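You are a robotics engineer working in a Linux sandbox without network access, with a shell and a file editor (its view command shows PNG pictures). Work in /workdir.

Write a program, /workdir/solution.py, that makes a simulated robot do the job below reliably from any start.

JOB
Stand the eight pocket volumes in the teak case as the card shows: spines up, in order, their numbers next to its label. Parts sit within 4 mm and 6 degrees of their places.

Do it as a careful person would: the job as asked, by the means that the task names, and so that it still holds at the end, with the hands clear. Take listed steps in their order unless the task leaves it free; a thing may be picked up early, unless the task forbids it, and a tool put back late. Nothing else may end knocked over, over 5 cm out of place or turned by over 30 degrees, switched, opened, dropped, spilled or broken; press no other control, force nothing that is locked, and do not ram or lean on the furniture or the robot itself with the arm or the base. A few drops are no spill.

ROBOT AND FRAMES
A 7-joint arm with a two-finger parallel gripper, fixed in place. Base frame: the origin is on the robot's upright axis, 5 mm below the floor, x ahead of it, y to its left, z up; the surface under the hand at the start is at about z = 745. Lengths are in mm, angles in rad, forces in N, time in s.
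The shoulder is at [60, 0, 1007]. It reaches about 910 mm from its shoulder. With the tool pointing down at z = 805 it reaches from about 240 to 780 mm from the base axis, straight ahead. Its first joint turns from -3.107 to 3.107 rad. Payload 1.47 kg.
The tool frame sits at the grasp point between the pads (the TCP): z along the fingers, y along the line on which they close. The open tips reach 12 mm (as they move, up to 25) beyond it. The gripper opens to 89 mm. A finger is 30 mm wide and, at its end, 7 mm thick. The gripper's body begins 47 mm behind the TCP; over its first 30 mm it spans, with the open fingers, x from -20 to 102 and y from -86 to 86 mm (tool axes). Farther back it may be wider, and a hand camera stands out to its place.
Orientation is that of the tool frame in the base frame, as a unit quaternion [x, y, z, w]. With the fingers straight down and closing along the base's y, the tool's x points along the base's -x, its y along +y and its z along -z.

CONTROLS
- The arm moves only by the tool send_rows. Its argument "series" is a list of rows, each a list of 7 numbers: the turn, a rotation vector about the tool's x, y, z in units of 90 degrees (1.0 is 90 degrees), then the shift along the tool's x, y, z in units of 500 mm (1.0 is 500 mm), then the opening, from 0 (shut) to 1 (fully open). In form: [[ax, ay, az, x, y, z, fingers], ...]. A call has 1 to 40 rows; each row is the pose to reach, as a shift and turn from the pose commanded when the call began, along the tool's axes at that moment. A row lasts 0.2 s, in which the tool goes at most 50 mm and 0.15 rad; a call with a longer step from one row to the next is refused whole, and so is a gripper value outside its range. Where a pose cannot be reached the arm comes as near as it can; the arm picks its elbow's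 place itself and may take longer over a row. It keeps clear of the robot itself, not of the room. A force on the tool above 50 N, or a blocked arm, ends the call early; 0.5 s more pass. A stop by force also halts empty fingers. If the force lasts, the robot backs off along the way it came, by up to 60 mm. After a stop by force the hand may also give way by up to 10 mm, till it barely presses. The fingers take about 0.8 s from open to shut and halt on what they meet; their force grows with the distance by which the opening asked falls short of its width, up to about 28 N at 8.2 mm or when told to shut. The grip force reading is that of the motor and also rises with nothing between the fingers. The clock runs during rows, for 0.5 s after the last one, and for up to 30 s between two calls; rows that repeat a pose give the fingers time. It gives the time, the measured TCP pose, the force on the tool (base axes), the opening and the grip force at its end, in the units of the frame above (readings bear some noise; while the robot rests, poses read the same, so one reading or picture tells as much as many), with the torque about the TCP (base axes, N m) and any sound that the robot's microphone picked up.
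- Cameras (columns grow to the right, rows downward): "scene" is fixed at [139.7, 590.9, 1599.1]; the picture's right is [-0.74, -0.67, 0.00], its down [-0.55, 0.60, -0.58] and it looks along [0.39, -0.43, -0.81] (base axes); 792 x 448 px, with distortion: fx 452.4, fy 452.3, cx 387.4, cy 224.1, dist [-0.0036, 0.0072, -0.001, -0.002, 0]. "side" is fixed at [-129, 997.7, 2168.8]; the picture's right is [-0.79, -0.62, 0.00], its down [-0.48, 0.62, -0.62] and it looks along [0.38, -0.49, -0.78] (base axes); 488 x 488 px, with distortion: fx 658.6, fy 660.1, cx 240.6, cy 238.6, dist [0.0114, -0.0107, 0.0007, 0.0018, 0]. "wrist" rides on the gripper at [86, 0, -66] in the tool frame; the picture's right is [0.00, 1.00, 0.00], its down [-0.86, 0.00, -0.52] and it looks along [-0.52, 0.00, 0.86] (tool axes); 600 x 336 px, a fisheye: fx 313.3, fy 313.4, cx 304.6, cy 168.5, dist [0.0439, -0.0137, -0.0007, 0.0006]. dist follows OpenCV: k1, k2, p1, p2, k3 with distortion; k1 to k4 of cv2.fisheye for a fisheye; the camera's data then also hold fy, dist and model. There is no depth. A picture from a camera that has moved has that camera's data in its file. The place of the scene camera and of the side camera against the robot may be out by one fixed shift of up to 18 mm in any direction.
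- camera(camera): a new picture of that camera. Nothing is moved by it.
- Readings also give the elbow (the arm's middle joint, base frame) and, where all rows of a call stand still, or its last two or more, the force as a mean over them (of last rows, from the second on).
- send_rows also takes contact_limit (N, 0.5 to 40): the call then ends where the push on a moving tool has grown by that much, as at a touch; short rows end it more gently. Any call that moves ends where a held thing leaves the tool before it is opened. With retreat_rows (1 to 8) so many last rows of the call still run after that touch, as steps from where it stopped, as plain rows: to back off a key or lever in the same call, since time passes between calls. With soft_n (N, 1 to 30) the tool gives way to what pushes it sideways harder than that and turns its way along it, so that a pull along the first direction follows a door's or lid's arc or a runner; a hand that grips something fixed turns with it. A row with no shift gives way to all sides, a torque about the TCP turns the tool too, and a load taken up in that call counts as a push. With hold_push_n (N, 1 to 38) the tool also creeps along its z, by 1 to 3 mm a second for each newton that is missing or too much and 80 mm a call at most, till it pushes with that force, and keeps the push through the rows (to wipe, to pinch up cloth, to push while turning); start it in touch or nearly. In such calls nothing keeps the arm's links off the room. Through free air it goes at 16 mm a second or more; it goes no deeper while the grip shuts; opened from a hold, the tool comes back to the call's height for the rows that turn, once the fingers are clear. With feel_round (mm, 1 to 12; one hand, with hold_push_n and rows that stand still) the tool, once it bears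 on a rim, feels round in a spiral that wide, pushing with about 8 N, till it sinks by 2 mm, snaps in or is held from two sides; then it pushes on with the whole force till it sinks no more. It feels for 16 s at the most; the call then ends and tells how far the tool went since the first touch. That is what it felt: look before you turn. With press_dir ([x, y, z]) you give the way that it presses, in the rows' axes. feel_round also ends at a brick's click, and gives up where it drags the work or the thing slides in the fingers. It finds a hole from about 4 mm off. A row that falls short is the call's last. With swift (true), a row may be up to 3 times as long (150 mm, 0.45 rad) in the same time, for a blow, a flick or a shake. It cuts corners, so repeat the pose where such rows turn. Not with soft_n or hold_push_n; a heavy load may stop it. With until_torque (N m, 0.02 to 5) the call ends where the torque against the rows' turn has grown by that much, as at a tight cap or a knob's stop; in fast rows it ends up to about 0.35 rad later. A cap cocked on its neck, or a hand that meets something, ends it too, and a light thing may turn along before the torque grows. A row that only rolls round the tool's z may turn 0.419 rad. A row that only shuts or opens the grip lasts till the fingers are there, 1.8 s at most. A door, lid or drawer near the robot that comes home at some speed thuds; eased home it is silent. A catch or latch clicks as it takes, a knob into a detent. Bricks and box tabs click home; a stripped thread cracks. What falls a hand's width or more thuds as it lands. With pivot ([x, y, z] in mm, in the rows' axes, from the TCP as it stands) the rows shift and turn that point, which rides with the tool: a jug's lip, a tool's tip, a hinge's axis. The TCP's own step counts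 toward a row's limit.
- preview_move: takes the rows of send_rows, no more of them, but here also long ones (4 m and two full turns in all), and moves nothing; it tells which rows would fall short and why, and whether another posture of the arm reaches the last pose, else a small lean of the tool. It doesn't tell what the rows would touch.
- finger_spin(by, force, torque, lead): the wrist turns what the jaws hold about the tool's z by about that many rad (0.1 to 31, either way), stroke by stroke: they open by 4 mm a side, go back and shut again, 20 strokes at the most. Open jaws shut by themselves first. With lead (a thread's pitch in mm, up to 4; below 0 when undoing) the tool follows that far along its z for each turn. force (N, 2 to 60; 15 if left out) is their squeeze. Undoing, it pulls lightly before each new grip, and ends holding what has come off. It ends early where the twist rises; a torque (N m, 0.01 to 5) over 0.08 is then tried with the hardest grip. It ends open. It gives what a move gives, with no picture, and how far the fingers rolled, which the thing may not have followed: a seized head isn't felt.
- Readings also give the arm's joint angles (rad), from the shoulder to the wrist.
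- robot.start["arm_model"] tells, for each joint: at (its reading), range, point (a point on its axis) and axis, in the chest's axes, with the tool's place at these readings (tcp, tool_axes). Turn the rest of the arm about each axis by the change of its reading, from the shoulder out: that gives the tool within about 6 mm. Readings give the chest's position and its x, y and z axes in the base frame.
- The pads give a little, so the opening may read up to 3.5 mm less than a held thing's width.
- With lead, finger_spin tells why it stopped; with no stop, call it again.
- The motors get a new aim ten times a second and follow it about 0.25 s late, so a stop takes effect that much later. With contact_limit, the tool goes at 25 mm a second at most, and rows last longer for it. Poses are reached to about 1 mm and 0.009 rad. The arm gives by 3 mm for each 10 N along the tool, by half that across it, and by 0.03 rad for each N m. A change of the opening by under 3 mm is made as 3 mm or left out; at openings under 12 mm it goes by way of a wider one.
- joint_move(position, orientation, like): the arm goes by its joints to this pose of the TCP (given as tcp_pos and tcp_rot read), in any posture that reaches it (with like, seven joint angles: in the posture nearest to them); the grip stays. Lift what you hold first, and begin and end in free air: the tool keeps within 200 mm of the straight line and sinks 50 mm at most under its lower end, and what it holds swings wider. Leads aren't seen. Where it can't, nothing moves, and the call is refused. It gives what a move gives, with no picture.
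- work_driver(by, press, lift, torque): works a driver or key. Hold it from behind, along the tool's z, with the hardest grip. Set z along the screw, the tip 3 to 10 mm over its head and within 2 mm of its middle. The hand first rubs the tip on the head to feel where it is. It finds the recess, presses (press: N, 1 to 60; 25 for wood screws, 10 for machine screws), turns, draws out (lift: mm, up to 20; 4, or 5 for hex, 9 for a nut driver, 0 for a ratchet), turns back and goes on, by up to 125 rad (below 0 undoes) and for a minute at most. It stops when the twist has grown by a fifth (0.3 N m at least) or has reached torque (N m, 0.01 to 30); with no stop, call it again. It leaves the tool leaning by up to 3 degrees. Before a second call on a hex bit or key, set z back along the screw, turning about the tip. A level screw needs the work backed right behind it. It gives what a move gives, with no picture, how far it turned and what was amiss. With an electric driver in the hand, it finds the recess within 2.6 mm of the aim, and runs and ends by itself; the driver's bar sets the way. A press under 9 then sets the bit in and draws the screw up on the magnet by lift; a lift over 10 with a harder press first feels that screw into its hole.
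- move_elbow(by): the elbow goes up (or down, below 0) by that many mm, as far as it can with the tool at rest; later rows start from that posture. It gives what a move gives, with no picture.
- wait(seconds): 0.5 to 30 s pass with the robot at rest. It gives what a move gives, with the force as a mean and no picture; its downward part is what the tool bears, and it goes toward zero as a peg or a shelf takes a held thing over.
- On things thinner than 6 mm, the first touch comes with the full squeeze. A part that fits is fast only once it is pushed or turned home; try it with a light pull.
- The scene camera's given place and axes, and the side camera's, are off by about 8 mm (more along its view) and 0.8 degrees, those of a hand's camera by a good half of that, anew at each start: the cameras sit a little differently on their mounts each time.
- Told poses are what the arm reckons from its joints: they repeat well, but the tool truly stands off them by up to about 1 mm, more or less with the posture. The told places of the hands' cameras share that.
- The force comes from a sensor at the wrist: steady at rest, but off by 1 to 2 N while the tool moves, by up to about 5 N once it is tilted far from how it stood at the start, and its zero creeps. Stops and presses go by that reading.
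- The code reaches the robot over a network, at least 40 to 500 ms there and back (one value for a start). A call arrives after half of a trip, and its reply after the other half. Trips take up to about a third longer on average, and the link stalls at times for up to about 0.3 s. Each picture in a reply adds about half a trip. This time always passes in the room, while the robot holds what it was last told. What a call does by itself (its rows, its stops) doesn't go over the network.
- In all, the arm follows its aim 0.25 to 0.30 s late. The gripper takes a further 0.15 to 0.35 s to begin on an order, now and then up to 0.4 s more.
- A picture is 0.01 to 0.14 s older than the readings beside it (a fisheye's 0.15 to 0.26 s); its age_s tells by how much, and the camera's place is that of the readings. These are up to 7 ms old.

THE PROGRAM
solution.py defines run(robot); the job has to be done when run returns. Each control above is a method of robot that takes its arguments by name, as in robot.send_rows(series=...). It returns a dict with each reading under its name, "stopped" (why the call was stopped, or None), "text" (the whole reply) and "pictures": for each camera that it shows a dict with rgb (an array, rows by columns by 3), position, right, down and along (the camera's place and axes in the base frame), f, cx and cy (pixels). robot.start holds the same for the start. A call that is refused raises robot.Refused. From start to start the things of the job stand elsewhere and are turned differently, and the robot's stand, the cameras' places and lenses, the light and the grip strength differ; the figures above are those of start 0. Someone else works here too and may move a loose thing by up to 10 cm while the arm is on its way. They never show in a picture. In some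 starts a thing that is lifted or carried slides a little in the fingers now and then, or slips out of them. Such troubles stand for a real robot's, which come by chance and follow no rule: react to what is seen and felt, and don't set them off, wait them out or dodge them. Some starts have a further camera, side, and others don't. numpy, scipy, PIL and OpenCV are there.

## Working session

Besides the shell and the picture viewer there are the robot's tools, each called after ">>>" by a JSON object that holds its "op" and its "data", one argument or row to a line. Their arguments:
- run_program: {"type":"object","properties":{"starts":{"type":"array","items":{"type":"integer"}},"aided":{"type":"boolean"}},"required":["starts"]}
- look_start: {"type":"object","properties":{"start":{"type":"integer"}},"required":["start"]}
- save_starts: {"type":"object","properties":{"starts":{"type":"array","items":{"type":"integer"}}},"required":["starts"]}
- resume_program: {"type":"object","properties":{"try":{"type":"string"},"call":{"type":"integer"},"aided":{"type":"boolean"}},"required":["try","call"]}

Start 0 reads:
t: 0.0
tcp_pos: [422.3, -19.8, 1005.6]
tcp_rot: [0.0, 1.0, -0.001, 0.001]
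ft_force: [0.0, 0.0, 0.0]
ft_torque: [0.0, 0.0, 0.0]
grip_width: 88.8
gripper_force: 0.1
joint angles: [1.333, -0.937, -0.986, 2.25, -0.74, 1.545, -2.515]
elbow: [51.1, -223.1, 1204.0]
chest position: [0.0, 0.0, 1007.0]
chest axes: [[1.0, -0.0004, 0.0], [0.0004, 1.0, 0.0], [0.0, 0.0, 1.0]]
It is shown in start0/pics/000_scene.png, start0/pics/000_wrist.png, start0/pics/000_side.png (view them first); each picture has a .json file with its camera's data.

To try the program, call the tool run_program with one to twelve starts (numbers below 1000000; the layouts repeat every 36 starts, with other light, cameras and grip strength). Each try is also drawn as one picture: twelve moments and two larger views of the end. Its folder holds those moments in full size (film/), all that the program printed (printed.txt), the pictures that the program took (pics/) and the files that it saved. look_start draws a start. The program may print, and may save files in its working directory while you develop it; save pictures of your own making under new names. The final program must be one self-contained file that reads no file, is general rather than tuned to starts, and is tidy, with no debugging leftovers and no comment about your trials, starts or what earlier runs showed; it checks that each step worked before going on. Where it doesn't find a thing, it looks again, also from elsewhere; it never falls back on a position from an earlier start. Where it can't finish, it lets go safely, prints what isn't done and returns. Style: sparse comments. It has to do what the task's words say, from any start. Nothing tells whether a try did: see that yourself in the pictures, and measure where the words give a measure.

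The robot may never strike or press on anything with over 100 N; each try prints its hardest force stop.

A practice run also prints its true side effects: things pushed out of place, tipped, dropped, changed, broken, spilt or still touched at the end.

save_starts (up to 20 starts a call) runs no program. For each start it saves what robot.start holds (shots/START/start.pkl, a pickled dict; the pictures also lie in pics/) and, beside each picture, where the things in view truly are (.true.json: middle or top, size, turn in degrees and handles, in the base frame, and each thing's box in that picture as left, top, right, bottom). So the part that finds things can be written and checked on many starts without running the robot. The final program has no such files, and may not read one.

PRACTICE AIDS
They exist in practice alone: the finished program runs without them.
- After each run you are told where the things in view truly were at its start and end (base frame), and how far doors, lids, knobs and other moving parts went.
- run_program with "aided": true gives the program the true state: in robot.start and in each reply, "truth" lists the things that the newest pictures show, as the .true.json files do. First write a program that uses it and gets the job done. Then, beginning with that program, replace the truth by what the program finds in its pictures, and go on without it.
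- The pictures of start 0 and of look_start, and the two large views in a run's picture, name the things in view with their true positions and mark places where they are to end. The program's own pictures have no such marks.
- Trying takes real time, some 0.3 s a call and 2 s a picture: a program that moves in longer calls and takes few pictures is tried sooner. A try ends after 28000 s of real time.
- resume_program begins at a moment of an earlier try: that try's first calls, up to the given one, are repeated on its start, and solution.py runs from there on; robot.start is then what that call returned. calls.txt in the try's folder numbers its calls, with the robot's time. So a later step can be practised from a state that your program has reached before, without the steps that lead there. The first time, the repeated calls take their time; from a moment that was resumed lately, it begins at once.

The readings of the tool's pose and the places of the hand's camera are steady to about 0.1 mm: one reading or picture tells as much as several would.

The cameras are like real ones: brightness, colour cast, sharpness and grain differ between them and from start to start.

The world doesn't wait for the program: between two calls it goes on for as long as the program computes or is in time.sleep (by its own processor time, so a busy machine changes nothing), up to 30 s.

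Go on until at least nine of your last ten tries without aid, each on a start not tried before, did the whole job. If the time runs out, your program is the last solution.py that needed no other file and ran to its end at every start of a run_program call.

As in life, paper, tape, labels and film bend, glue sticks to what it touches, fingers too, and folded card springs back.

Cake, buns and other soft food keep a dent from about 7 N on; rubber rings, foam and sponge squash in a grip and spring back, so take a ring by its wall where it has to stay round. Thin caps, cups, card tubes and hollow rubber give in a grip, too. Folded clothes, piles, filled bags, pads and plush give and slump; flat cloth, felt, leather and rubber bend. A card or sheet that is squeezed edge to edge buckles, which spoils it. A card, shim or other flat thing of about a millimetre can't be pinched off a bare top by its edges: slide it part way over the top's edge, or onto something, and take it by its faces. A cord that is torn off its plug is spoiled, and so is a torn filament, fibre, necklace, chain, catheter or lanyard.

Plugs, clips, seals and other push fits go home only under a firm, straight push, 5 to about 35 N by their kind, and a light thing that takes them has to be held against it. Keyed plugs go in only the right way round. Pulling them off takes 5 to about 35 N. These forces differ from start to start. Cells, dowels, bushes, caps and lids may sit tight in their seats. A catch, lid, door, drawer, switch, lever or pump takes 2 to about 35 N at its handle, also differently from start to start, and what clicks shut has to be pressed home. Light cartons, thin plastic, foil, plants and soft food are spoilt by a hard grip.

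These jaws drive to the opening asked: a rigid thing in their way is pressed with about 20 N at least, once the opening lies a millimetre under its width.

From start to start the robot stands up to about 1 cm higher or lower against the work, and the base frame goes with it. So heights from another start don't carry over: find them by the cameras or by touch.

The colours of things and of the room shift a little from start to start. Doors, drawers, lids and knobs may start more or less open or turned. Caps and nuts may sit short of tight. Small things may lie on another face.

```bash
cd /workdir; ls -laR . | head -50; cat start0/pics/*.json; nproc; python3 -c "import cv2, scipy; print(cv2.__version__, scipy.__version__)"
```

```text
.:
total 16
drwxr-xr-x  4 agent agent 4096 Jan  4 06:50 .
drwxr-xr-x 22 root  root  4096 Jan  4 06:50 ..
drwxr-xr-x  2 agent agent 4096 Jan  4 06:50 pics
drwxr-xr-x  3 agent agent 4096 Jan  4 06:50 start0

./pics:
total 8
drwxr-xr-x 2 agent agent 4096 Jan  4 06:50 .
drwxr-xr-x 4 agent agent 4096 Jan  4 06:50 ..

./start0:
total 12
drwxr-xr-x 3 agent agent 4096 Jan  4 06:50 .
drwxr-xr-x 4 agent agent 4096 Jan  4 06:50 ..
drwxr-xr-x 2 agent agent 4096 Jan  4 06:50 pics

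./start0/pics:
total 1180
drwxr-xr-x 2 agent agent   4096 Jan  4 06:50 .
drwxr-xr-x 3 agent agent   4096 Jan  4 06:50 ..
-rw-r--r-- 1 agent agent    274 Jan  1  1970 000_scene.json
-rw-r--r-- 1 agent agent 552096 Jan  1  1970 000_scene.png
-rw-r--r-- 1 agent agent    275 Jan  1  1970 000_side.json
-rw-r--r-- 1 agent agent 356821 Jan  1  1970 000_side.png
-rw-r--r-- 1 agent agent    272 Jan  1  1970 000_wrist.json
-rw-r--r-- 1 agent agent 272025 Jan  1  1970 000_wrist.png
{"position": [139.7, 590.9, 1599.1], "right": [-0.7426, -0.6697, 0.0], "down": [-0.545, 0.6043, -0.5812], "along": [0.3892, -0.4316, -0.8138], "f": 452.4, "cx": 387.4, "cy": 224.1, "fy": 452.3, "dist": [-0.0036, 0.0072, -0.001, -0.002, 0], "model": "radial", "age_s": 0.028}{"position": [-129.0, 997.7, 2168.8], "right": [-0.7865, -0.6176, 0.0], "down": [-0.4843, 0.6168, -0.6205], "along": [0.3832, -0.488, -0.7842], "f": 658.6, "cx": 240.6, "cy": 238.6, "fy": 660.1, "dist": [0.0114, -0.0107, 0.0007, 0.0018, 0], "model": "radial", "age_s": 0.045}{"position": [335.9, -19.8, 1072.0], "right": [-0.0001, 1.0, -0.0021], "down": [0.8553, 0.0011, 0.5181], "along": [0.5181, -0.0018, -0.8553], "f": 313.3, "cx": 304.6, "cy": 168.5, "fy": 313.4, "dist": [0.0439, -0.0137, -0.0007, 0.0006], "model": "fisheye", "age_s": 0.173}2
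4.12.0 1.16.1
```

View /workdir/start0/pics/000_scene.png

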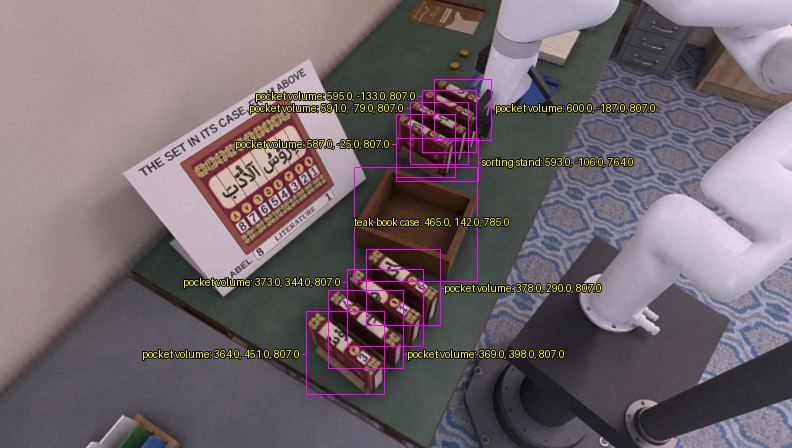

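View /workdir/start0/pics/000_wrist.png

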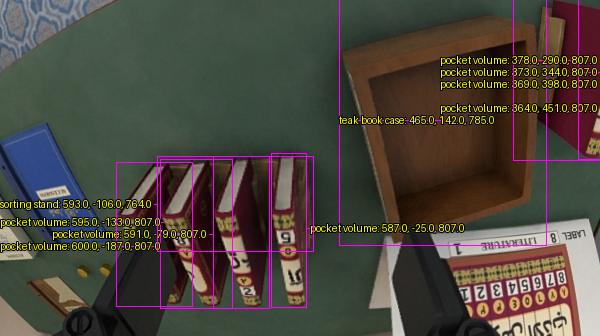

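View /workdir/start0/pics/000_side.png

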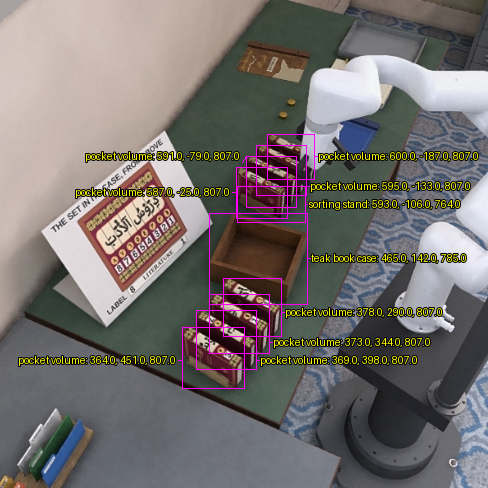

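>>> {"op": "save_starts", "data": {
  "starts": [0,1,2,3,4,5,6,7,8,9,10,11,12,13,14,15,16,17,18,19]
}}

```text
shots/0: start.pkl, pics/000_scene.true.json, pics/000_wrist.true.json, pics/000_side.true.json
shots/1: start.pkl, pics/000_scene.true.json, pics/000_wrist.true.json, pics/000_side.true.json
shots/2: start.pkl, pics/000_scene.true.json, pics/000_wrist.true.json, pics/000_side.true.json
shots/3: start.pkl, pics/000_scene.true.json, pics/000_wrist.true.json, pics/000_side.true.json
shots/4: start.pkl, pics/000_scene.true.json, pics/000_wrist.true.json, pics/000_side.true.json
shots/5: start.pkl, pics/000_scene.true.json, pics/000_wrist.true.json, pics/000_side.true.json
shots/6: start.pkl, pics/000_scene.true.json, pics/000_wrist.true.json, pics/000_side.true.json
shots/7: start.pkl, pics/000_scene.true.json, pics/000_wrist.true.json, pics/000_side.true.json
shots/8: start.pkl, pics/000_scene.true.json, pics/000_wrist.true.json, pics/000_side.true.json
shots/9: start.pkl, pics/000_scene.true.json, pics/000_wrist.true.json, pics/000_side.true.json
shots/10: start.pkl, pics/000_scene.true.json, pics/000_wrist.true.json, pics/000_side.true.json
shots/11: start.pkl, pics/000_scene.true.json, pics/000_wrist.true.json, pics/000_side.true.json
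shots/12: start.pkl, pics/000_scene.true.json, pics/000_wrist.true.json, pics/000_side.true.json
shots/13: start.pkl, pics/000_scene.true.json, pics/000_wrist.true.json, pics/000_side.true.json
shots/14: start.pkl, pics/000_scene.true.json, pics/000_wrist.true.json, pics/000_side.true.json
shots/15: start.pkl, pics/000_scene.true.json, pics/000_wrist.true.json, pics/000_side.true.json
shots/16: start.pkl, pics/000_scene.true.json, pics/000_wrist.true.json, pics/000_side.true.json
shots/17: start.pkl, pics/000_scene.true.json, pics/000_wrist.true.json, pics/000_side.true.json
shots/18: start.pkl, pics/000_scene.true.json, pics/000_wrist.true.json, pics/000_side.true.json
shots/19: start.pkl, pics/000_scene.true.json, pics/000_wrist.true.json, pics/000_side.true.json
```

>>> {"op": "save_starts", "data": {
  "starts": [20,21,22,23,24,25,26,27,28,29,30,31,32,33,34,35]
}}

```text
shots/20: start.pkl, pics/000_scene.true.json, pics/000_wrist.true.json, pics/000_side.true.json
shots/21: start.pkl, pics/000_scene.true.json, pics/000_wrist.true.json, pics/000_side.true.json
shots/22: start.pkl, pics/000_scene.true.json, pics/000_wrist.true.json, pics/000_side.true.json
shots/23: start.pkl, pics/000_scene.true.json, pics/000_wrist.true.json, pics/000_side.true.json
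shots/24: start.pkl, pics/000_scene.true.json, pics/000_wrist.true.json, pics/000_side.true.json
shots/25: start.pkl, pics/000_scene.true.json, pics/000_wrist.true.json, pics/000_side.true.json
shots/26: start.pkl, pics/000_scene.true.json, pics/000_wrist.true.json, pics/000_side.true.json
shots/27: start.pkl, pics/000_scene.true.json, pics/000_wrist.true.json, pics/000_side.true.json
shots/28: start.pkl, pics/000_scene.true.json, pics/000_wrist.true.json, pics/000_side.true.json
shots/29: start.pkl, pics/000_scene.true.json, pics/000_wrist.true.json, pics/000_side.true.json
shots/30: start.pkl, pics/000_scene.true.json, pics/000_wrist.true.json, pics/000_side.true.json
shots/31: start.pkl, pics/000_scene.true.json, pics/000_wrist.true.json, pics/000_side.true.json
shots/32: start.pkl, pics/000_scene.true.json, pics/000_wrist.true.json, pics/000_side.true.json
shots/33: start.pkl, pics/000_scene.true.json, pics/000_wrist.true.json, pics/000_side.true.json
shots/34: start.pkl, pics/000_scene.true.json, pics/000_wrist.true.json, pics/000_side.true.json
shots/35: start.pkl, pics/000_scene.true.json, pics/000_wrist.true.json, pics/000_side.true.json
```

```bash
cd /workdir; ls -R shots/0; cat shots/0/pics/000_scene.true.json; echo; cat shots/0/pics/000_wrist.true.json; echo; python3 -c "
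import pickle
d=pickle.load(open('shots/0/start.pkl','rb'))
for k,v in d.items():
    if k!='pictures': print(k,v)
for k,v in d['pictures'].items():
    print(k,{a:(b if a!='rgb' else b.shape) for a,b in v.items()})
"
```

```text
shots/0:
pics
start.pkl

shots/0/pics:
000_scene.json
000_scene.png
000_scene.true.json
000_side.json
000_side.png
000_side.true.json
000_wrist.json
000_wrist.png
000_wrist.true.json
{"time_s": 0.0, "things": [{"name": "teak book case", "centre": [465.0, 142.0, 785.0], "size": [207.0, 177.0, 80.0], "yaw": 19.0, "tilt": 0, "foot_top_z": [745.0, 825.0], "box": [354, 167, 477, 281]}, {"name": "pocket volume", "centre": [364.0, 451.0, 807.0], "size": [26.0, 150.0, 103.0], "yaw": -85.0, "tilt": 0, "foot_top_z": [755.0, 858.0], "box": [306, 311, 384, 394]}, {"name": "pocket volume", "centre": [369.0, 398.0, 807.0], "size": [21.0, 150.0, 103.0], "yaw": 95.0, "tilt": 0, "foot_top_z": [755.0, 858.0], "box": [328, 290, 403, 368]}, {"name": "pocket volume", "centre": [373.0, 344.0, 807.0], "size": [24.0, 150.0, 103.0], "yaw": -85.0, "tilt": 0, "foot_top_z": [755.0, 858.0], "box": [347, 269, 423, 346]}, {"name": "pocket volume", "centre": [378.0, 290.0, 807.0], "size": [25.0, 150.0, 103.0], "yaw": -85.0, "tilt": 0, "foot_top_z": [755.0, 858.0], "box": [366, 249, 440, 325]}, {"name": "pocket volume", "centre": [587.0, -25.0, 807.0], "size": [19.0, 150.0, 103.0], "yaw": -85.0, "tilt": 0, "foot_top_z": [755.0, 859.0], "box": [396, 114, 455, 177]}, {"name": "pocket volume", "centre": [591.0, -79.0, 807.0], "size": [20.0, 150.0, 103.0], "yaw": 95.0, "tilt": 0, "foot_top_z": [755.0, 859.0], "box": [410, 102, 468, 164]}, {"name": "pocket volume", "centre": [595.0, -133.0, 807.0], "size": [23.0, 150.0, 103.0], "yaw": -85.0, "tilt": 0, "foot_top_z": [755.0, 858.0],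 "box": [422, 90, 476, 152]}, {"name": "pocket volume", "centre": [600.0, -187.0, 807.0], "size": [22.0, 150.0, 103.0], "yaw": -85.0, "tilt": 0, "foot_top_z": [755.0, 858.0], "box": [434, 79, 491, 140]}, {"name": "sorting stand", "centre": [593.0, -106.0, 764.0], "size": [205.0, 130.0, 38.0], "yaw": -85.0, "tilt": 0, "foot_top_z": [745.0, 783.0], "box": [396, 138, 478, 181]}]}
{"time_s": 0.0, "things": [{"name": "teak book case", "centre": [465.0, 142.0, 785.0], "size": [207.0, 177.0, 80.0], "yaw": 19.0, "tilt": 0, "foot_top_z": [745.0, 825.0], "box": [339, -3, 546, 245]}, {"name": "pocket volume", "centre": [364.0, 451.0, 807.0], "size": [26.0, 150.0, 103.0], "yaw": -85.0, "tilt": 0, "foot_top_z": [755.0, 858.0], "box": [643, 80, 672, 153]}, {"name": "pocket volume", "centre": [369.0, 398.0, 807.0], "size": [21.0, 150.0, 103.0], "yaw": 95.0, "tilt": 0, "foot_top_z": [755.0, 858.0], "box": [608, 12, 672, 155]}, {"name": "pocket volume", "centre": [373.0, 344.0, 807.0], "size": [24.0, 150.0, 103.0], "yaw": -85.0, "tilt": 0, "foot_top_z": [755.0, 858.0], "box": [578, -10, 672, 159]}, {"name": "pocket volume", "centre": [378.0, 290.0, 807.0], "size": [25.0, 150.0, 103.0], "yaw": -85.0, "tilt": 0, "foot_top_z": [755.0, 858.0], "box": [513, -27, 652, 160]}, {"name": "pocket volume", "centre": [587.0, -25.0, 807.0], "size": [19.0, 150.0, 103.0], "yaw": -85.0, "tilt": 0, "foot_top_z": [755.0, 859.0], "box": [271, 153, 306, 307]}, {"name": "pocket volume", "centre": [591.0, -79.0, 807.0], "size": [20.0, 150.0, 103.0], "yaw": 95.0, "tilt": 0, "foot_top_z": [755.0, 859.0], "box": [213, 156, 269, 308]}, {"name": "pocket volume", "centre": [595.0, -133.0, 807.0], "size": [23.0, 150.0, 103.0], "yaw": -85.0, "tilt": 0, "foot_top_z": [755.0, 858.0], "box": [160, 159, 232, 308]}, {"name":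 "pocket volume", "centre": [600.0, -187.0, 807.0], "size": [22.0, 150.0, 103.0], "yaw": -85.0, "tilt": 0, "foot_top_z": [755.0, 858.0], "box": [116, 162, 192, 306]}, {"name": "sorting stand", "centre": [593.0, -106.0, 764.0], "size": [205.0, 130.0, 38.0], "yaw": -85.0, "tilt": 0, "foot_top_z": [745.0, 783.0], "box": [157, 156, 313, 251]}]}
stopped None
text t: 0.0
tcp_pos: [422.3, -19.8, 1005.6]
tcp_rot: [0.0, 1.0, -0.001, 0.001]
ft_force: [0.0, 0.0, 0.0]
ft_torque: [0.0, 0.0, 0.0]
grip_width: 88.8
gripper_force: 0.1
joint angles: [1.333, -0.937, -0.986, 2.25, -0.74, 1.545, -2.515]
elbow: [51.1, -223.1, 1204.0]
chest position: [0.0, 0.0, 1007.0]
chest axes: [[1.0, -0.0004, 0.0], [0.0004, 1.0, 0.0], [0.0, 0.0, 1.0]]
t 0.0
tcp_pos [422.3, -19.8, 1005.6]
tcp_rot [0.0, 1.0, -0.001, 0.001]
ft_force [0.0, 0.0, 0.0]
ft_torque [0.0, 0.0, 0.0]
grip_width 88.8
gripper_force 0.1
joint angles [1.333, -0.937, -0.986, 2.25, -0.74, 1.545, -2.515]
elbow [51.1, -223.1, 1204.0]
chest position [0.0, 0.0, 1007.0]
chest axes [[1.0, -0.0004, 0.0], [0.0004, 1.0, 0.0], [0.0, 0.0, 1.0]]
arm_model {'at': [1.33343, -0.93707, -0.98646, 2.24955, -0.74054, 1.54427, -2.51519], 'range': [[-3.05433, 3.05433], [-2.02458, 2.05949], [-3.05433, 3.05433], [-0.05236, 3.15905], [-3.05433, 3.05433], [-1.65806, 3.10669], [-3.05433, 3.05433]], 'point': [[60.0, 0.0, 0.0], [60.0, 0.0, 0.0], [4.5, -229.5, 173.5], [51.1, -223.1, 196.8], [360.1, -63.7, 245.4], [360.1, -63.7, 245.4], [421.9, -19.3, 148.4]], 'axis': [[0.0, 0.0, 1.0], [-0.972, 0.2352, 0.0], [-0.1895, -0.7832, 0.5922], [-0.4201, 0.6098, 0.6721], [0.8097, 0.5862, -0.0258], [-0.5865, 0.8099, -0.0033], [0.0025, -0.0022, -1.0]], 'slides': [False, False, False, False, False, False, False], 'tcp': [422.3, -19.6, -1.4], 'tool_axes': [[-1.0, -0.0003, -0.0025], [-0.0003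, 1.0, -0.0022], [0.0025, -0.0022, -1.0]]}
scene {'position': array([ 139.7,  590.9, 1599.1]), 'right': array([-0.7426, -0.6697,  0.    ]), 'down': array([-0.545 ,  0.6043, -0.5812]), 'along': array([ 0.3892, -0.4316, -0.8138]), 'f': 452.4, 'cx': 387.4, 'cy': 224.1, 'fy': 452.3, 'dist': array([-0.0036,  0.0072, -0.001 , -0.002 ,  0.    ]), 'model': 'radial', 'age_s': 0.028, 'rgb': (448, 792, 3)}
wrist {'position': array([ 335.9,  -19.8, 1072. ]), 'right': array([-1.0e-04,  1.0e+00, -2.1e-03]), 'down': array([0.8553, 0.0011, 0.5181]), 'along': array([ 0.5181, -0.0018, -0.8553]), 'f': 313.3, 'cx': 304.6, 'cy': 168.5, 'fy': 313.4, 'dist': array([ 0.0439, -0.0137, -0.0007,  0.0006]), 'model': 'fisheye', 'age_s': 0.173, 'rgb': (336, 600, 3)}
side {'position': array([-129. ,  997.7, 2168.8]), 'right': array([-0.7865, -0.6176,  0.    ]), 'down': array([-0.4843,  0.6168, -0.6205]), 'along': array([ 0.3832, -0.488 , -0.7842]), 'f': 658.6, 'cx': 240.6, 'cy': 238.6, 'fy': 660.1, 'dist': array([ 0.0114, -0.0107,  0.0007,  0.0018,  0.    ]), 'model': 'radial', 'age_s': 0.045, 'rgb': (488, 488, 3)}
```

```bash
cd /workdir; mkdir -p v; cat > mont.py <<'E'
import pickle,cv2,numpy as np,sys
def load(s): return pickle.load(open(f'shots/{s}/start.pkl','rb'))
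if __name__=='__main__':
  for k in range(6):
    ims=[]
    for s in range(6*k,6*k+6):
        d=load(s); im=d['pictures']['scene']['rgb'][:,:,::-1].copy()
        print(s,{c:(p['rgb'].shape,round(p['f']),np.round(p['position']).tolist()) for c,p in d['pictures'].items()},d['tcp_pos'])
        im=cv2.resize(im,(792,448))
        cv2.putText(im,str(s),(10,30),0,1,(0,255,255),2); ims.append(im)
    cv2.imwrite(f'v/m{k}.png',np.vstack([np.hstack(ims[i:i+2]) for i in (0,2,4)]))
E
python3 mont.py
```

```text
0 {'scene': ((448, 792, 3), 452, [140.0, 591.0, 1599.0]), 'wrist': ((336, 600, 3), 313, [336.0, -20.0, 1072.0]), 'side': ((488, 488, 3), 659, [-129.0, 998.0, 2169.0])} [422.3, -19.8, 1005.6]
1 {'scene': ((448, 792, 3), 604, [-8.0, 464.0, 1557.0]), 'wrist': ((336, 600, 3), 313, [434.0, -13.0, 1101.0]), 'side': ((488, 488, 3), 659, [-399.0, 819.0, 2090.0])} [520.6, -12.9, 1034.0]
2 {'scene': ((448, 792, 3), 589, [-222.0, 531.0, 1390.0]), 'wrist': ((336, 600, 3), 313, [446.0, -43.0, 1083.0]), 'side': ((488, 488, 3), 659, [-791.0, 788.0, 1806.0])} [532.2, -42.7, 1016.5]
3 {'scene': ((448, 792, 3), 591, [-143.0, 735.0, 1385.0]), 'wrist': ((336, 600, 3), 313, [330.0, -36.0, 1174.0]), 'side': ((488, 488, 3), 659, [-643.0, 1145.0, 1764.0])} [416.6, -36.0, 1107.8]
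4 {'scene': ((448, 792, 3), 518, [-25.0, 710.0, 1372.0]), 'wrist': ((336, 600, 3), 313, [356.0, -136.0, 1107.0]), 'side': ((488, 488, 3), 659, [-160.0, 879.0, 2234.0])} [442.5, -136.1, 1041.0]
5 {'scene': ((448, 792, 3), 604, [-809.0, 554.0, 1547.0]), 'wrist': ((336, 600, 3), 313, [357.0, 297.0, 1101.0]), 'side': ((488, 488, 3), 479, [435.0, -209.0, 1368.0])} [443.4, 297.0, 1035.0]
6 {'scene': ((448, 792, 3), 604, [575.0, -239.0, 1805.0]), 'wrist': ((336, 600, 3), 313, [-110.0, 468.0, 1176.0]), 'side': ((488, 488, 3), 659, [982.0, -1168.0, 1963.0])} [-23.5, 468.6, 1109.1]
7 {'scene': ((448, 792, 3), 489, [-410.0, 632.0, 1568.0]), 'wrist': ((336, 600, 3), 313, [332.0, 332.0, 1135.0]), 'side': ((488, 488, 3), 659, [-940.0, 752.0, 2084.0])} [418.5, 331.6, 1068.1]
8 {'scene': ((448, 792, 3), 604, [750.0, -348.0, 1525.0]), 'wrist': ((336, 600, 3), 313, [28.0, 413.0, 1077.0]), 'side': ((488, 488, 3), 434, [-326.0, 711.0, 1514.0])} [113.8, 413.0, 1010.6]
9 {'scene': ((448, 792, 3), 507, [75.0, 851.0, 1523.0]), 'wrist': ((336, 600, 3), 313, [285.0, 188.0, 1164.0]), 'side': ((488, 488, 3), 624, [126.0, -386.0, 1423.0])} [371.7, 187.6, 1097.5]
10 {'scene': ((448, 792, 3), 488, [-222.0, 803.0, 1494.0]), 'wrist': ((336, 600, 3), 313, [426.0, 81.0, 1067.0]), 'side': ((488, 488, 3), 659, [-979.0, 1433.0, 2264.0])} [512.8, 80.9, 1000.6]
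11 {'scene': ((448, 792, 3), 480, [381.0, -103.0, 1648.0]), 'wrist': ((336, 600, 3), 313, [41.0, 384.0, 1164.0]), 'side': ((488, 488, 3), 659, [479.0, -555.0, 2239.0])} [127.6, 383.8, 1097.6]
12 {'scene': ((448, 792, 3), 604, [-600.0, 792.0, 1615.0]), 'wrist': ((336, 600, 3), 313, [326.0, 209.0, 1141.0]), 'side': ((488, 488, 3), 659, [-1240.0, 1014.0, 2214.0])} [412.5, 209.8, 1074.7]
13 {'scene': ((448, 792, 3), 428, [-154.0, 467.0, 1644.0]), 'wrist': ((336, 600, 3), 313, [293.0, 99.0, 1174.0]), 'side': ((488, 488, 3), 659, [-888.0, 460.0, 1971.0])} [378.9, 99.3, 1107.4]
14 {'scene': ((448, 792, 3), 519, [-229.0, 778.0, 1354.0]), 'wrist': ((336, 600, 3), 313, [276.0, 150.0, 1077.0]), 'side': ((488, 488, 3), 659, [-770.0, 1156.0, 1710.0])} [362.0, 149.4, 1010.0]
15 {'scene': ((448, 792, 3), 604, [-345.0, 569.0, 1883.0]), 'wrist': ((336, 600, 3), 313, [305.0, 11.0, 1154.0]), 'side': ((488, 488, 3), 456, [60.0, 863.0, 1543.0])} [391.8, 11.3, 1087.3]
16 {'scene': ((448, 792, 3), 604, [-378.0, 536.0, 1434.0]), 'wrist': ((336, 600, 3), 313, [214.0, 309.0, 1126.0]), 'side': ((488, 488, 3), 484, [467.0, -322.0, 1432.0])} [300.8, 309.0, 1059.1]
17 {'scene': ((448, 792, 3), 504, [565.0, -169.0, 1455.0]), 'wrist': ((336, 600, 3), 313, [176.0, 392.0, 1181.0]), 'side': ((488, 488, 3), 541, [-314.0, 694.0, 1455.0])} [262.1, 392.6, 1114.4]
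18 {'scene': ((448, 792, 3), 604, [370.0, -280.0, 1560.0]), 'wrist': ((336, 600, 3), 313, [-31.0, 358.0, 1082.0]), 'side': ((488, 488, 3), 659, [442.0, -803.0, 2092.0])} [55.3, 358.3, 1015.6]
19 {'scene': ((448, 792, 3), 604, [-324.0, 633.0, 1836.0]), 'wrist': ((336, 600, 3), 313, [290.0, 111.0, 1148.0]), 'side': ((488, 488, 3), 549, [308.0, -434.0, 1519.0])} [375.5, 110.9, 1082.8]
20 {'scene': ((448, 792, 3), 572, [-444.0, 505.0, 1440.0]), 'wrist': ((336, 600, 3), 313, [198.0, 390.0, 1065.0]), 'side': ((488, 488, 3), 424, [491.0, -208.0, 1440.0])} [283.9, 390.2, 999.0]
21 {'scene': ((448, 792, 3), 526, [94.0, -310.0, 1558.0]), 'wrist': ((336, 600, 3), 313, [88.0, 343.0, 1133.0]), 'side': ((488, 488, 3), 659, [-322.0, -949.0, 1804.0])} [174.4, 342.9, 1066.2]
22 {'scene': ((448, 792, 3), 484, [111.0, 575.0, 1549.0]), 'wrist': ((336, 600, 3), 313, [294.0, 64.0, 1156.0]), 'side': ((488, 488, 3), 659, [-90.0, 945.0, 2176.0])} [381.0, 64.2, 1089.3]
23 {'scene': ((448, 792, 3), 488, [-166.0, 556.0, 1633.0]), 'wrist': ((336, 600, 3), 313, [349.0, 300.0, 1155.0]), 'side': ((488, 488, 3), 659, [-596.0, 654.0, 2239.0])} [434.9, 299.6, 1088.2]
24 {'scene': ((448, 792, 3), 581, [-368.0, 437.0, 1445.0]), 'wrist': ((336, 600, 3), 313, [340.0, 322.0, 1091.0]), 'side': ((488, 488, 3), 659, [-884.0, 434.0, 1996.0])} [425.9, 321.8, 1024.4]
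25 {'scene': ((448, 792, 3), 433, [283.0, -468.0, 1513.0]), 'wrist': ((336, 600, 3), 313, [321.0, 169.0, 1134.0]), 'side': ((488, 488, 3), 659, [-244.0, 710.0, 1748.0])} [407.2, 169.5, 1067.7]
26 {'scene': ((448, 792, 3), 448, [375.0, -11.0, 1575.0]), 'wrist': ((336, 600, 3), 313, [-196.0, 374.0, 1078.0]), 'side': ((488, 488, 3), 486, [-375.0, 477.0, 1598.0])} [-109.7, 374.1, 1012.2]
27 {'scene': ((448, 792, 3), 486, [721.0, -294.0, 1423.0]), 'wrist': ((336, 600, 3), 313, [285.0, 276.0, 1144.0]), 'side': ((488, 488, 3), 659, [926.0, -882.0, 1841.0])} [371.8, 275.6, 1077.2]
28 {'scene': ((448, 792, 3), 604, [-684.0, 480.0, 1830.0]), 'wrist': ((336, 600, 3), 313, [332.0, 198.0, 1117.0]), 'side': ((488, 488, 3), 493, [708.0, 473.0, 1622.0])} [418.4, 198.0, 1050.5]
29 {'scene': ((448, 792, 3), 604, [744.0, -466.0, 1629.0]), 'wrist': ((336, 600, 3), 313, [-86.0, 423.0, 1125.0]), 'side': ((488, 488, 3), 526, [-327.0, 642.0, 1429.0])} [0.5, 423.2, 1058.7]
30 {'scene': ((448, 792, 3), 483, [465.0, -156.0, 1479.0]), 'wrist': ((336, 600, 3), 313, [-22.0, 371.0, 1118.0]), 'side': ((488, 488, 3), 523, [-168.0, 688.0, 1592.0])} [65.0, 371.6, 1051.2]
31 {'scene': ((448, 792, 3), 560, [293.0, -401.0, 1351.0]), 'wrist': ((336, 600, 3), 313, [204.0, 398.0, 1119.0]), 'side': ((488, 488, 3), 505, [-336.0, 633.0, 1351.0])} [290.3, 398.0, 1052.4]
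32 {'scene': ((448, 792, 3), 528, [575.0, -131.0, 1446.0]), 'wrist': ((336, 600, 3), 313, [168.0, 439.0, 1095.0]), 'side': ((488, 488, 3), 534, [-262.0, 641.0, 1446.0])} [253.5, 439.0, 1028.1]
33 {'scene': ((448, 792, 3), 604, [-479.0, 666.0, 1730.0]), 'wrist': ((336, 600, 3), 313, [191.0, 433.0, 1109.0]), 'side': ((488, 488, 3), 522, [567.0, -198.0, 1494.0])} [277.4, 432.8, 1042.3]
34 {'scene': ((448, 792, 3), 557, [-353.0, 408.0, 1397.0]), 'wrist': ((336, 600, 3), 313, [219.0, 252.0, 1076.0]), 'side': ((488, 488, 3), 492, [670.0, 68.0, 1490.0])} [305.0, 252.1, 1010.0]
35 {'scene': ((448, 792, 3), 604, [-498.0, 538.0, 1917.0]), 'wrist': ((336, 600, 3), 313, [325.0, 212.0, 1126.0]), 'side': ((488, 488, 3), 535, [-156.0, 978.0, 1538.0])} [411.3, 211.9, 1059.3]
```

View /workdir/v/m0.png

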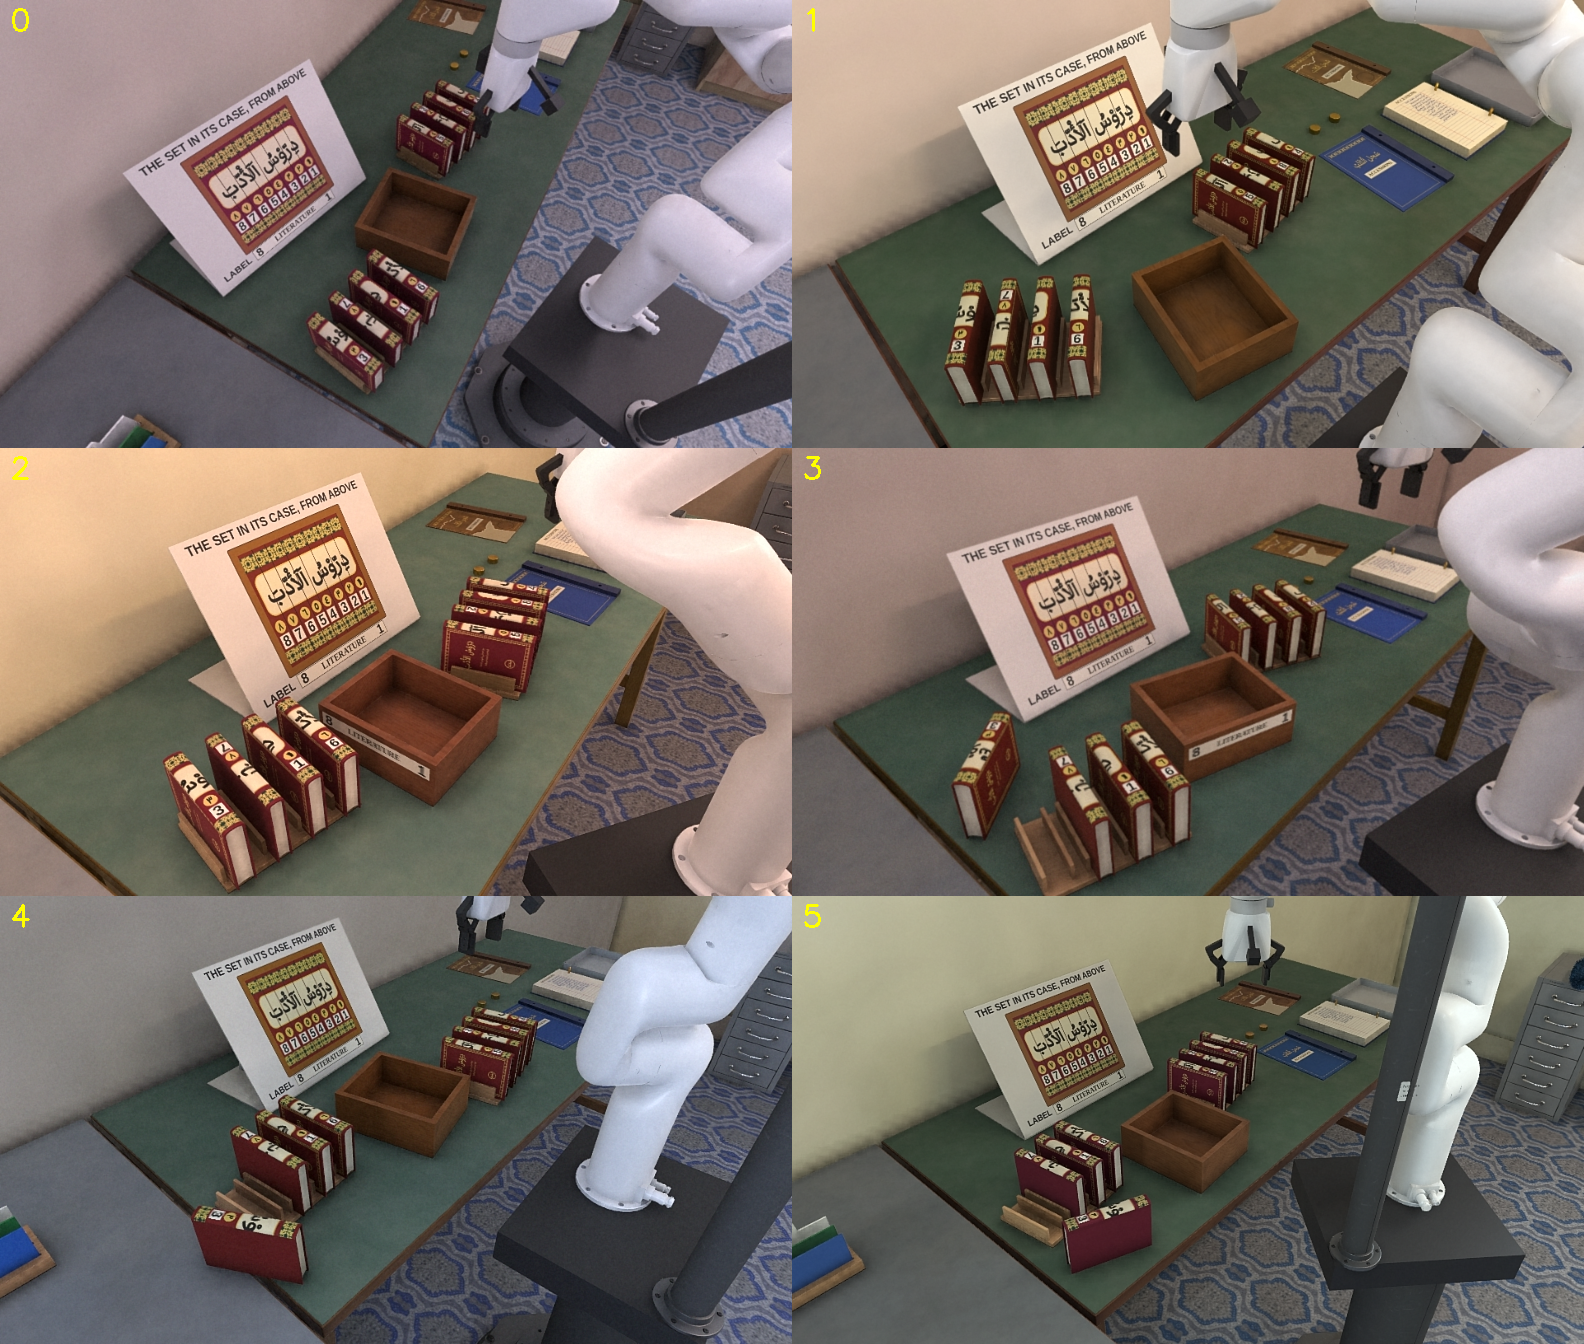

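View /workdir/v/m1.png

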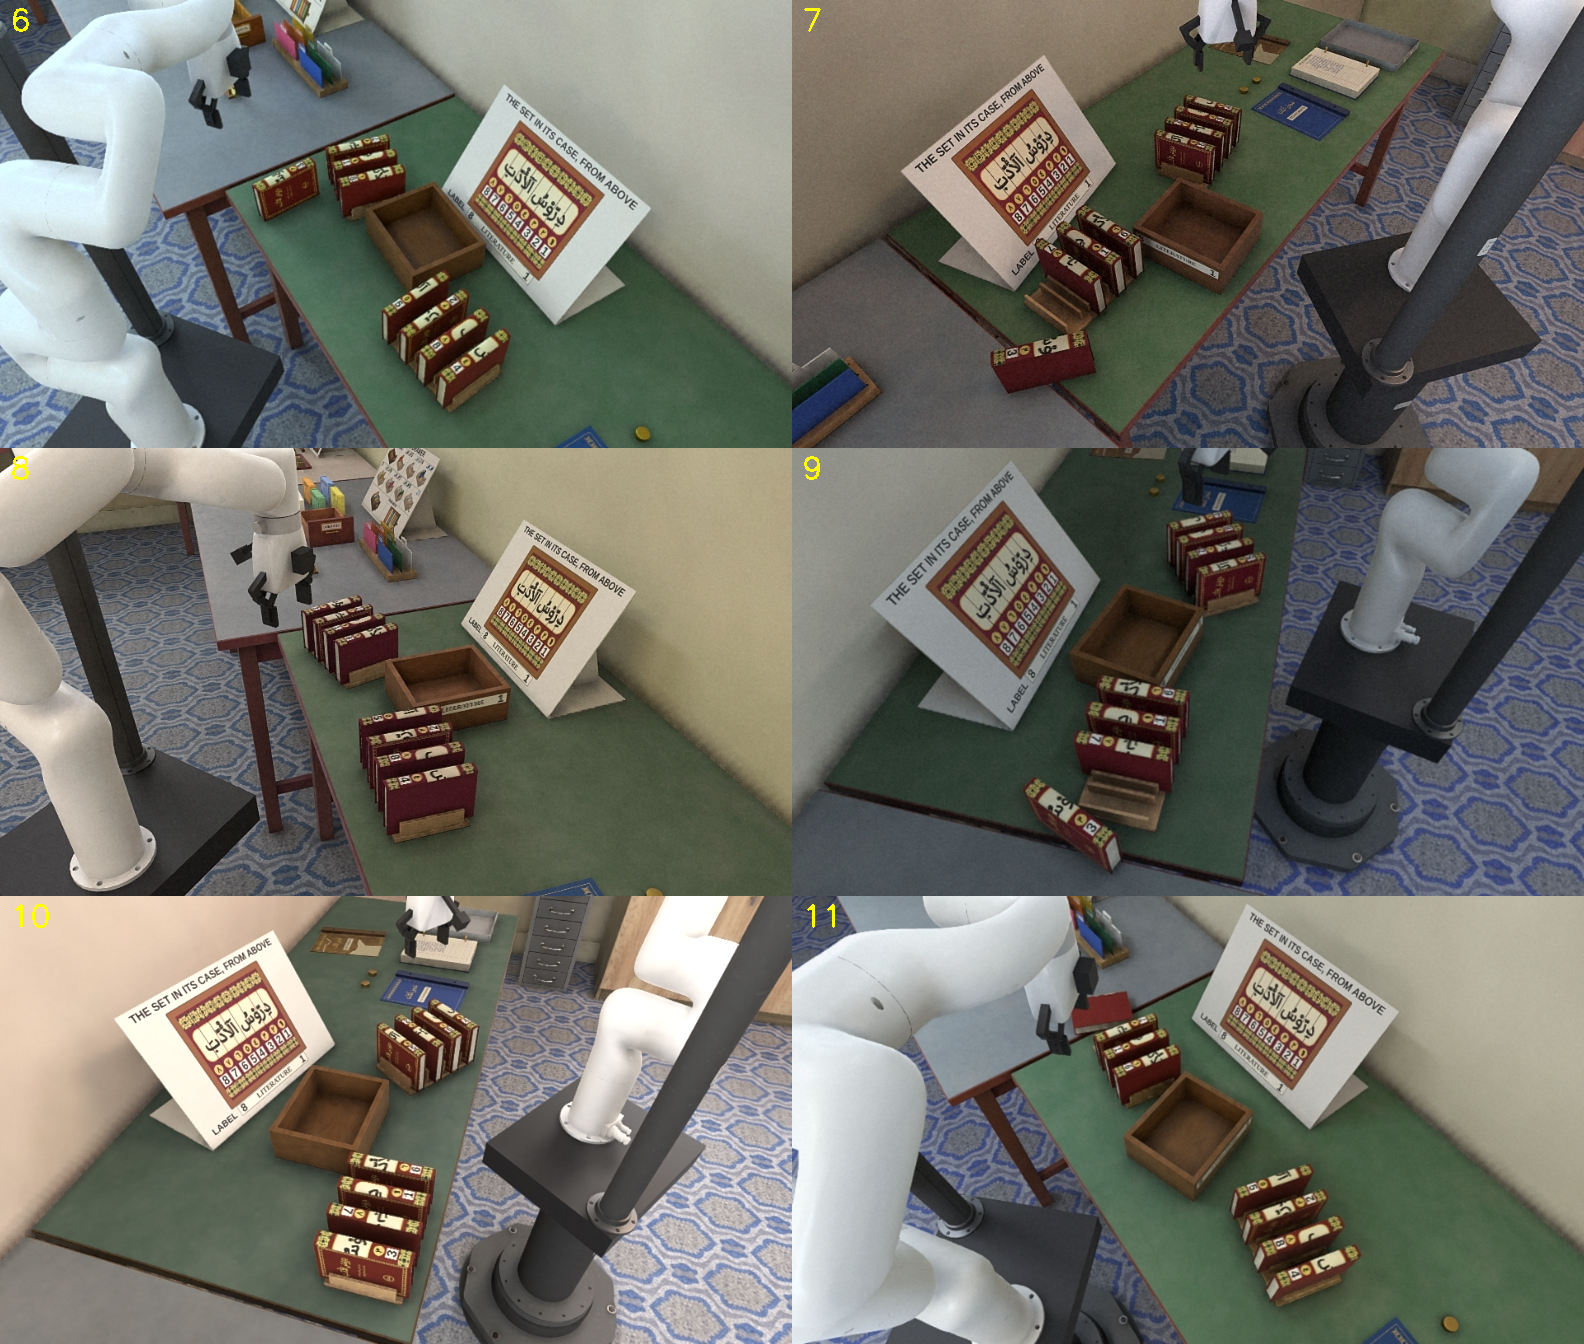

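```bash
cd /workdir; cat > tr.py <<'E'
import json,glob
def truth(s):
    out={}
    for f in glob.glob(f'shots/{s}/pics/*.true.json'):
        for t in json.load(open(f))['things']:
            out[(t['name'],tuple(t['centre']))]=t
    return list(out.values())
if __name__=='__main__':
  import numpy as np
  for s in range(36):
    T=truth(s)
    c=[t for t in T if 'case' in t['name']][0]
    b=[t for t in T if 'volume' in t['name']]
    st=[t for t in T if 'stand' in t['name']]
    o=[t['name'] for t in T if t not in b+st+[c]]
    I=lambda v:[int(x) for x in v]
    print(s,'case',I(c['centre']),I(c['size']),int(c['yaw']),'| st',[(I(t['centre'][:2]),int(t['yaw'])) for t in st],I(st[0]['size']) if st else '', '| b',I(b[0]['size'][1:]),sorted(int(t['size'][0]) for t in b),int(sum(t['size'][0] for t in b)),'r',int(min(np.hypot(*t['centre'][:2]) for t in b)),int(max(np.hypot(*t['centre'][:2]) for t in b)),set(t['tilt'] for t in b),o)
E
python3 tr.py
```

```text
0 case [465, 142, 785] [207, 177, 80] 19 | st [([593, -106], -85)] [205, 130, 38] | b [150, 103] [19, 20, 21, 22, 23, 24, 25, 26] 180 r 476 628 {0} []
1 case [403, 50, 780] [207, 177, 80] -9 | st [([568, -195], -78), ([524, 306], -125)] [205, 130, 38] | b [150, 103] [19, 20, 21, 22, 23, 24, 25, 26] 180 r 534 680 {0} ['picture card']
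2 case [410, 283, 774] [207, 177, 80] -147 | st [([557, 63], -39)] [205, 130, 38] | b [150, 103] [19, 20, 21, 22, 23, 24, 25, 26] 180 r 507 658 {0} ['new cover', 'thumb nut']
3 case [460, 263, 787] [207, 177, 80] -94 | st [([603, 27], -100)] [205, 130, 38] | b [150, 103] [19, 20, 21, 22, 23, 24, 25, 26] 180 r 564 799 {0} []
4 case [464, 65, 771] [207, 177, 80] 11 | st [([415, -176], -81)] [205, 130, 38] | b [150, 103] [19, 20, 21, 22, 23, 24, 25, 26] 180 r 412 636 {0} ['picture card']
5 case [211, 443, 774] [207, 177, 80] 49 | st [([452, 355], -35)] [205, 130, 38] | b [150, 103] [19, 20, 21, 22, 23, 24, 25, 26] 180 r 556 710 {0} ['thumb nut', 'new cover']
6 case [330, 566, 785] [207, 177, 80] 140 | st [([127, 696], -49)] [205, 130, 38] | b [150, 103] [19, 20, 21, 22, 23, 24, 25, 26] 180 r 535 725 {0} []
7 case [243, 422, 781] [207, 177, 80] -136 | st [([525, 343], -40)] [205, 130, 38] | b [150, 103] [19, 20, 21, 22, 23, 24, 25, 26] 180 r 608 749 {0} []
8 case [336, 622, 782] [207, 177, 80] 48 | st [([67, 671], -28), ([401, 361], -44)] [205, 130, 38] | b [150, 103] [19, 20, 21, 22, 23, 24, 25, 26] 180 r 538 709 {0} []
9 case [450, 289, 787] [207, 177, 80] -88 | st [([421, 14], -42)] [205, 130, 38] | b [150, 103] [19, 20, 21, 22, 23, 24, 25, 26] 180 r 366 742 {0} []
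10 case [391, 438, 779] [207, 177, 80] 123 | st [([435, 138], -91)] [205, 130, 38] | b [150, 103] [19, 20, 21, 22, 23, 24, 25, 26] 180 r 437 602 {0} ['new cover', 'thumb nut', 'thumb nut']
11 case [313, 411, 781] [207, 177, 80] 63 | st [([152, 596], -52)] [205, 130, 38] | b [150, 103] [19, 20, 21, 22, 23, 24, 25, 26] 180 r 568 749 {0, 90} []
12 case [356, 568, 778] [207, 177, 80] 42 | st [([493, 293], -63)] [205, 130, 38] | b [150, 103] [19, 20, 21, 22, 23, 24, 25, 26] 180 r 572 725 {0} []
13 case [383, 429, 780] [207, 177, 80] 49 | st []  | b [150, 103] [19, 20, 21, 22, 23, 24, 25, 26] 180 r 657 697 {0} []
14 case [437, 307, 774] [207, 177, 80] -66 | st [([571, 65], -93)] [205, 130, 38] | b [150, 103] [19, 20, 21, 22, 23, 24, 25, 26] 180 r 566 702 {0} []
15 case [386, 417, 784] [207, 177, 80] 0 | st [([485, 151], -44)] [205, 130, 38] | b [150, 103] [19, 20, 21, 22, 23, 24, 25, 26] 180 r 474 701 {0} []
16 case [332, 330, 775] [207, 177, 80] 33 | st [([535, 181], -25), ([268, 581], -61)] [205, 130, 38] | b [150, 103] [19, 20, 21, 22, 23, 24, 25, 26] 180 r 508 799 {0} []
17 case [337, 435, 788] [207, 177, 80] -51 | st [([195, 631], -42)] [205, 130, 38] | b [150, 103] [19, 20, 21, 22, 23, 24, 25, 26] 180 r 562 802 {0} []
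18 case [379, 399, 786] [207, 177, 80] -51 | st [([104, 497], -58)] [205, 130, 38] | b [150, 103] [19, 20, 21, 22, 23, 24, 25, 26] 180 r 452 622 {0} []
19 case [500, 171, 783] [207, 177, 80] -85 | st [([432, -92], -58), ([425, 409], -87)] [205, 130, 38] | b [150, 103] [19, 20, 21, 22, 23, 24, 25, 26] 180 r 388 650 {0, 5} []
20 case [322, 507, 773] [207, 177, 80] -32 | st [([419, 253], -37), ([69, 619], -67)] [205, 130, 38] | b [150, 103] [19, 20, 21, 22, 23, 24, 25, 26] 180 r 466 694 {0} ['picture card']
21 case [441, 157, 773] [207, 177, 80] -180 | st [([442, 404], -89)] [205, 130, 38] | b [150, 103] [19, 20, 21, 22, 23, 24, 25, 26] 180 r 402 649 {0} []
22 case [418, 70, 782] [207, 177, 80] -175 | st [([364, -173], -82), ([460, 316], -59)] [205, 130, 38] | b [150, 103] [19, 20, 21, 22, 23, 24, 25, 26] 180 r 365 568 {0} ['picture card']
23 case [303, 448, 787] [207, 177, 80] 39 | st [([496, 265], -93)] [205, 130, 38] | b [150, 103] [19, 20, 21, 22, 23, 24, 25, 26] 180 r 525 759 {0} ['picture card']
24 case [287, 476, 787] [207, 177, 80] -140 | st [([465, 292], -55)] [205, 130, 38] | b [150, 103] [19, 20, 21, 22, 23, 24, 25, 26] 180 r 549 683 {0} ['picture card']
25 case [425, 76, 776] [207, 177, 80] -93 | st [([531, 350], -116)] [205, 130, 38] | b [150, 103] [19, 20, 21, 22, 23, 24, 25, 26] 180 r 488 681 {0} []
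26 case [209, 504, 781] [207, 177, 80] -40 | st [([4, 631], -60)] [205, 130, 38] | b [150, 103] [19, 20, 21, 22, 23, 24, 25, 26] 180 r 476 788 {0} []
27 case [498, 344, 777] [207, 177, 80] -132 | st [([372, 546], -54)] [205, 130, 38] | b [150, 103] [19, 20, 21, 22, 23, 24, 25, 26] 180 r 630 769 {0} []
28 case [196, 471, 782] [207, 177, 80] -3 | st [([416, 315], -19)] [205, 130, 38] | b [150, 103] [19, 20, 21, 22, 23, 24, 25, 26] 180 r 480 687 {0} ['new cover']
29 case [348, 479, 787] [207, 177, 80] -133 | st [([140, 605], -25)] [205, 130, 38] | b [150, 103] [19, 20, 21, 22, 23, 24, 25, 26] 180 r 609 655 {0} []
30 case [350, 526, 781] [207, 177, 80] -42 | st [([90, 594], -47)] [205, 130, 38] | b [150, 103] [19, 20, 21, 22, 23, 24, 25, 26] 180 r 529 741 {0} []
31 case [402, 373, 780] [207, 177, 80] -44 | st [([136, 509], -66)] [205, 130, 38] | b [150, 103] [19, 20, 21, 22, 23, 24, 25, 26] 180 r 465 716 {0} ['picture card']
32 case [363, 497, 774] [207, 177, 80] -147 | st [([192, 634], -57), ([467, 260], -39)] [205, 130, 38] | b [150, 103] [19, 20, 21, 22, 23, 24, 25, 26] 180 r 509 717 {0} ['picture card']
33 case [387, 415, 784] [207, 177, 80] 27 | st [([222, 604], -43)] [205, 130, 38] | b [150, 103] [19, 20, 21, 22, 23, 24, 25, 26] 180 r 482 679 {0} ['picture card']
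34 case [324, 563, 781] [207, 177, 80] 40 | st [([540, 432], -39)] [205, 130, 38] | b [150, 103] [19, 20, 21, 22, 23, 24, 25, 26] 180 r 674 770 {0} []
35 case [279, 501, 783] [207, 177, 80] -125 | st [([552, 329], -16)] [205, 130, 38] | b [150, 103] [19, 20, 21, 22, 23, 24, 25, 26] 180 r 589 701 {0} []
```

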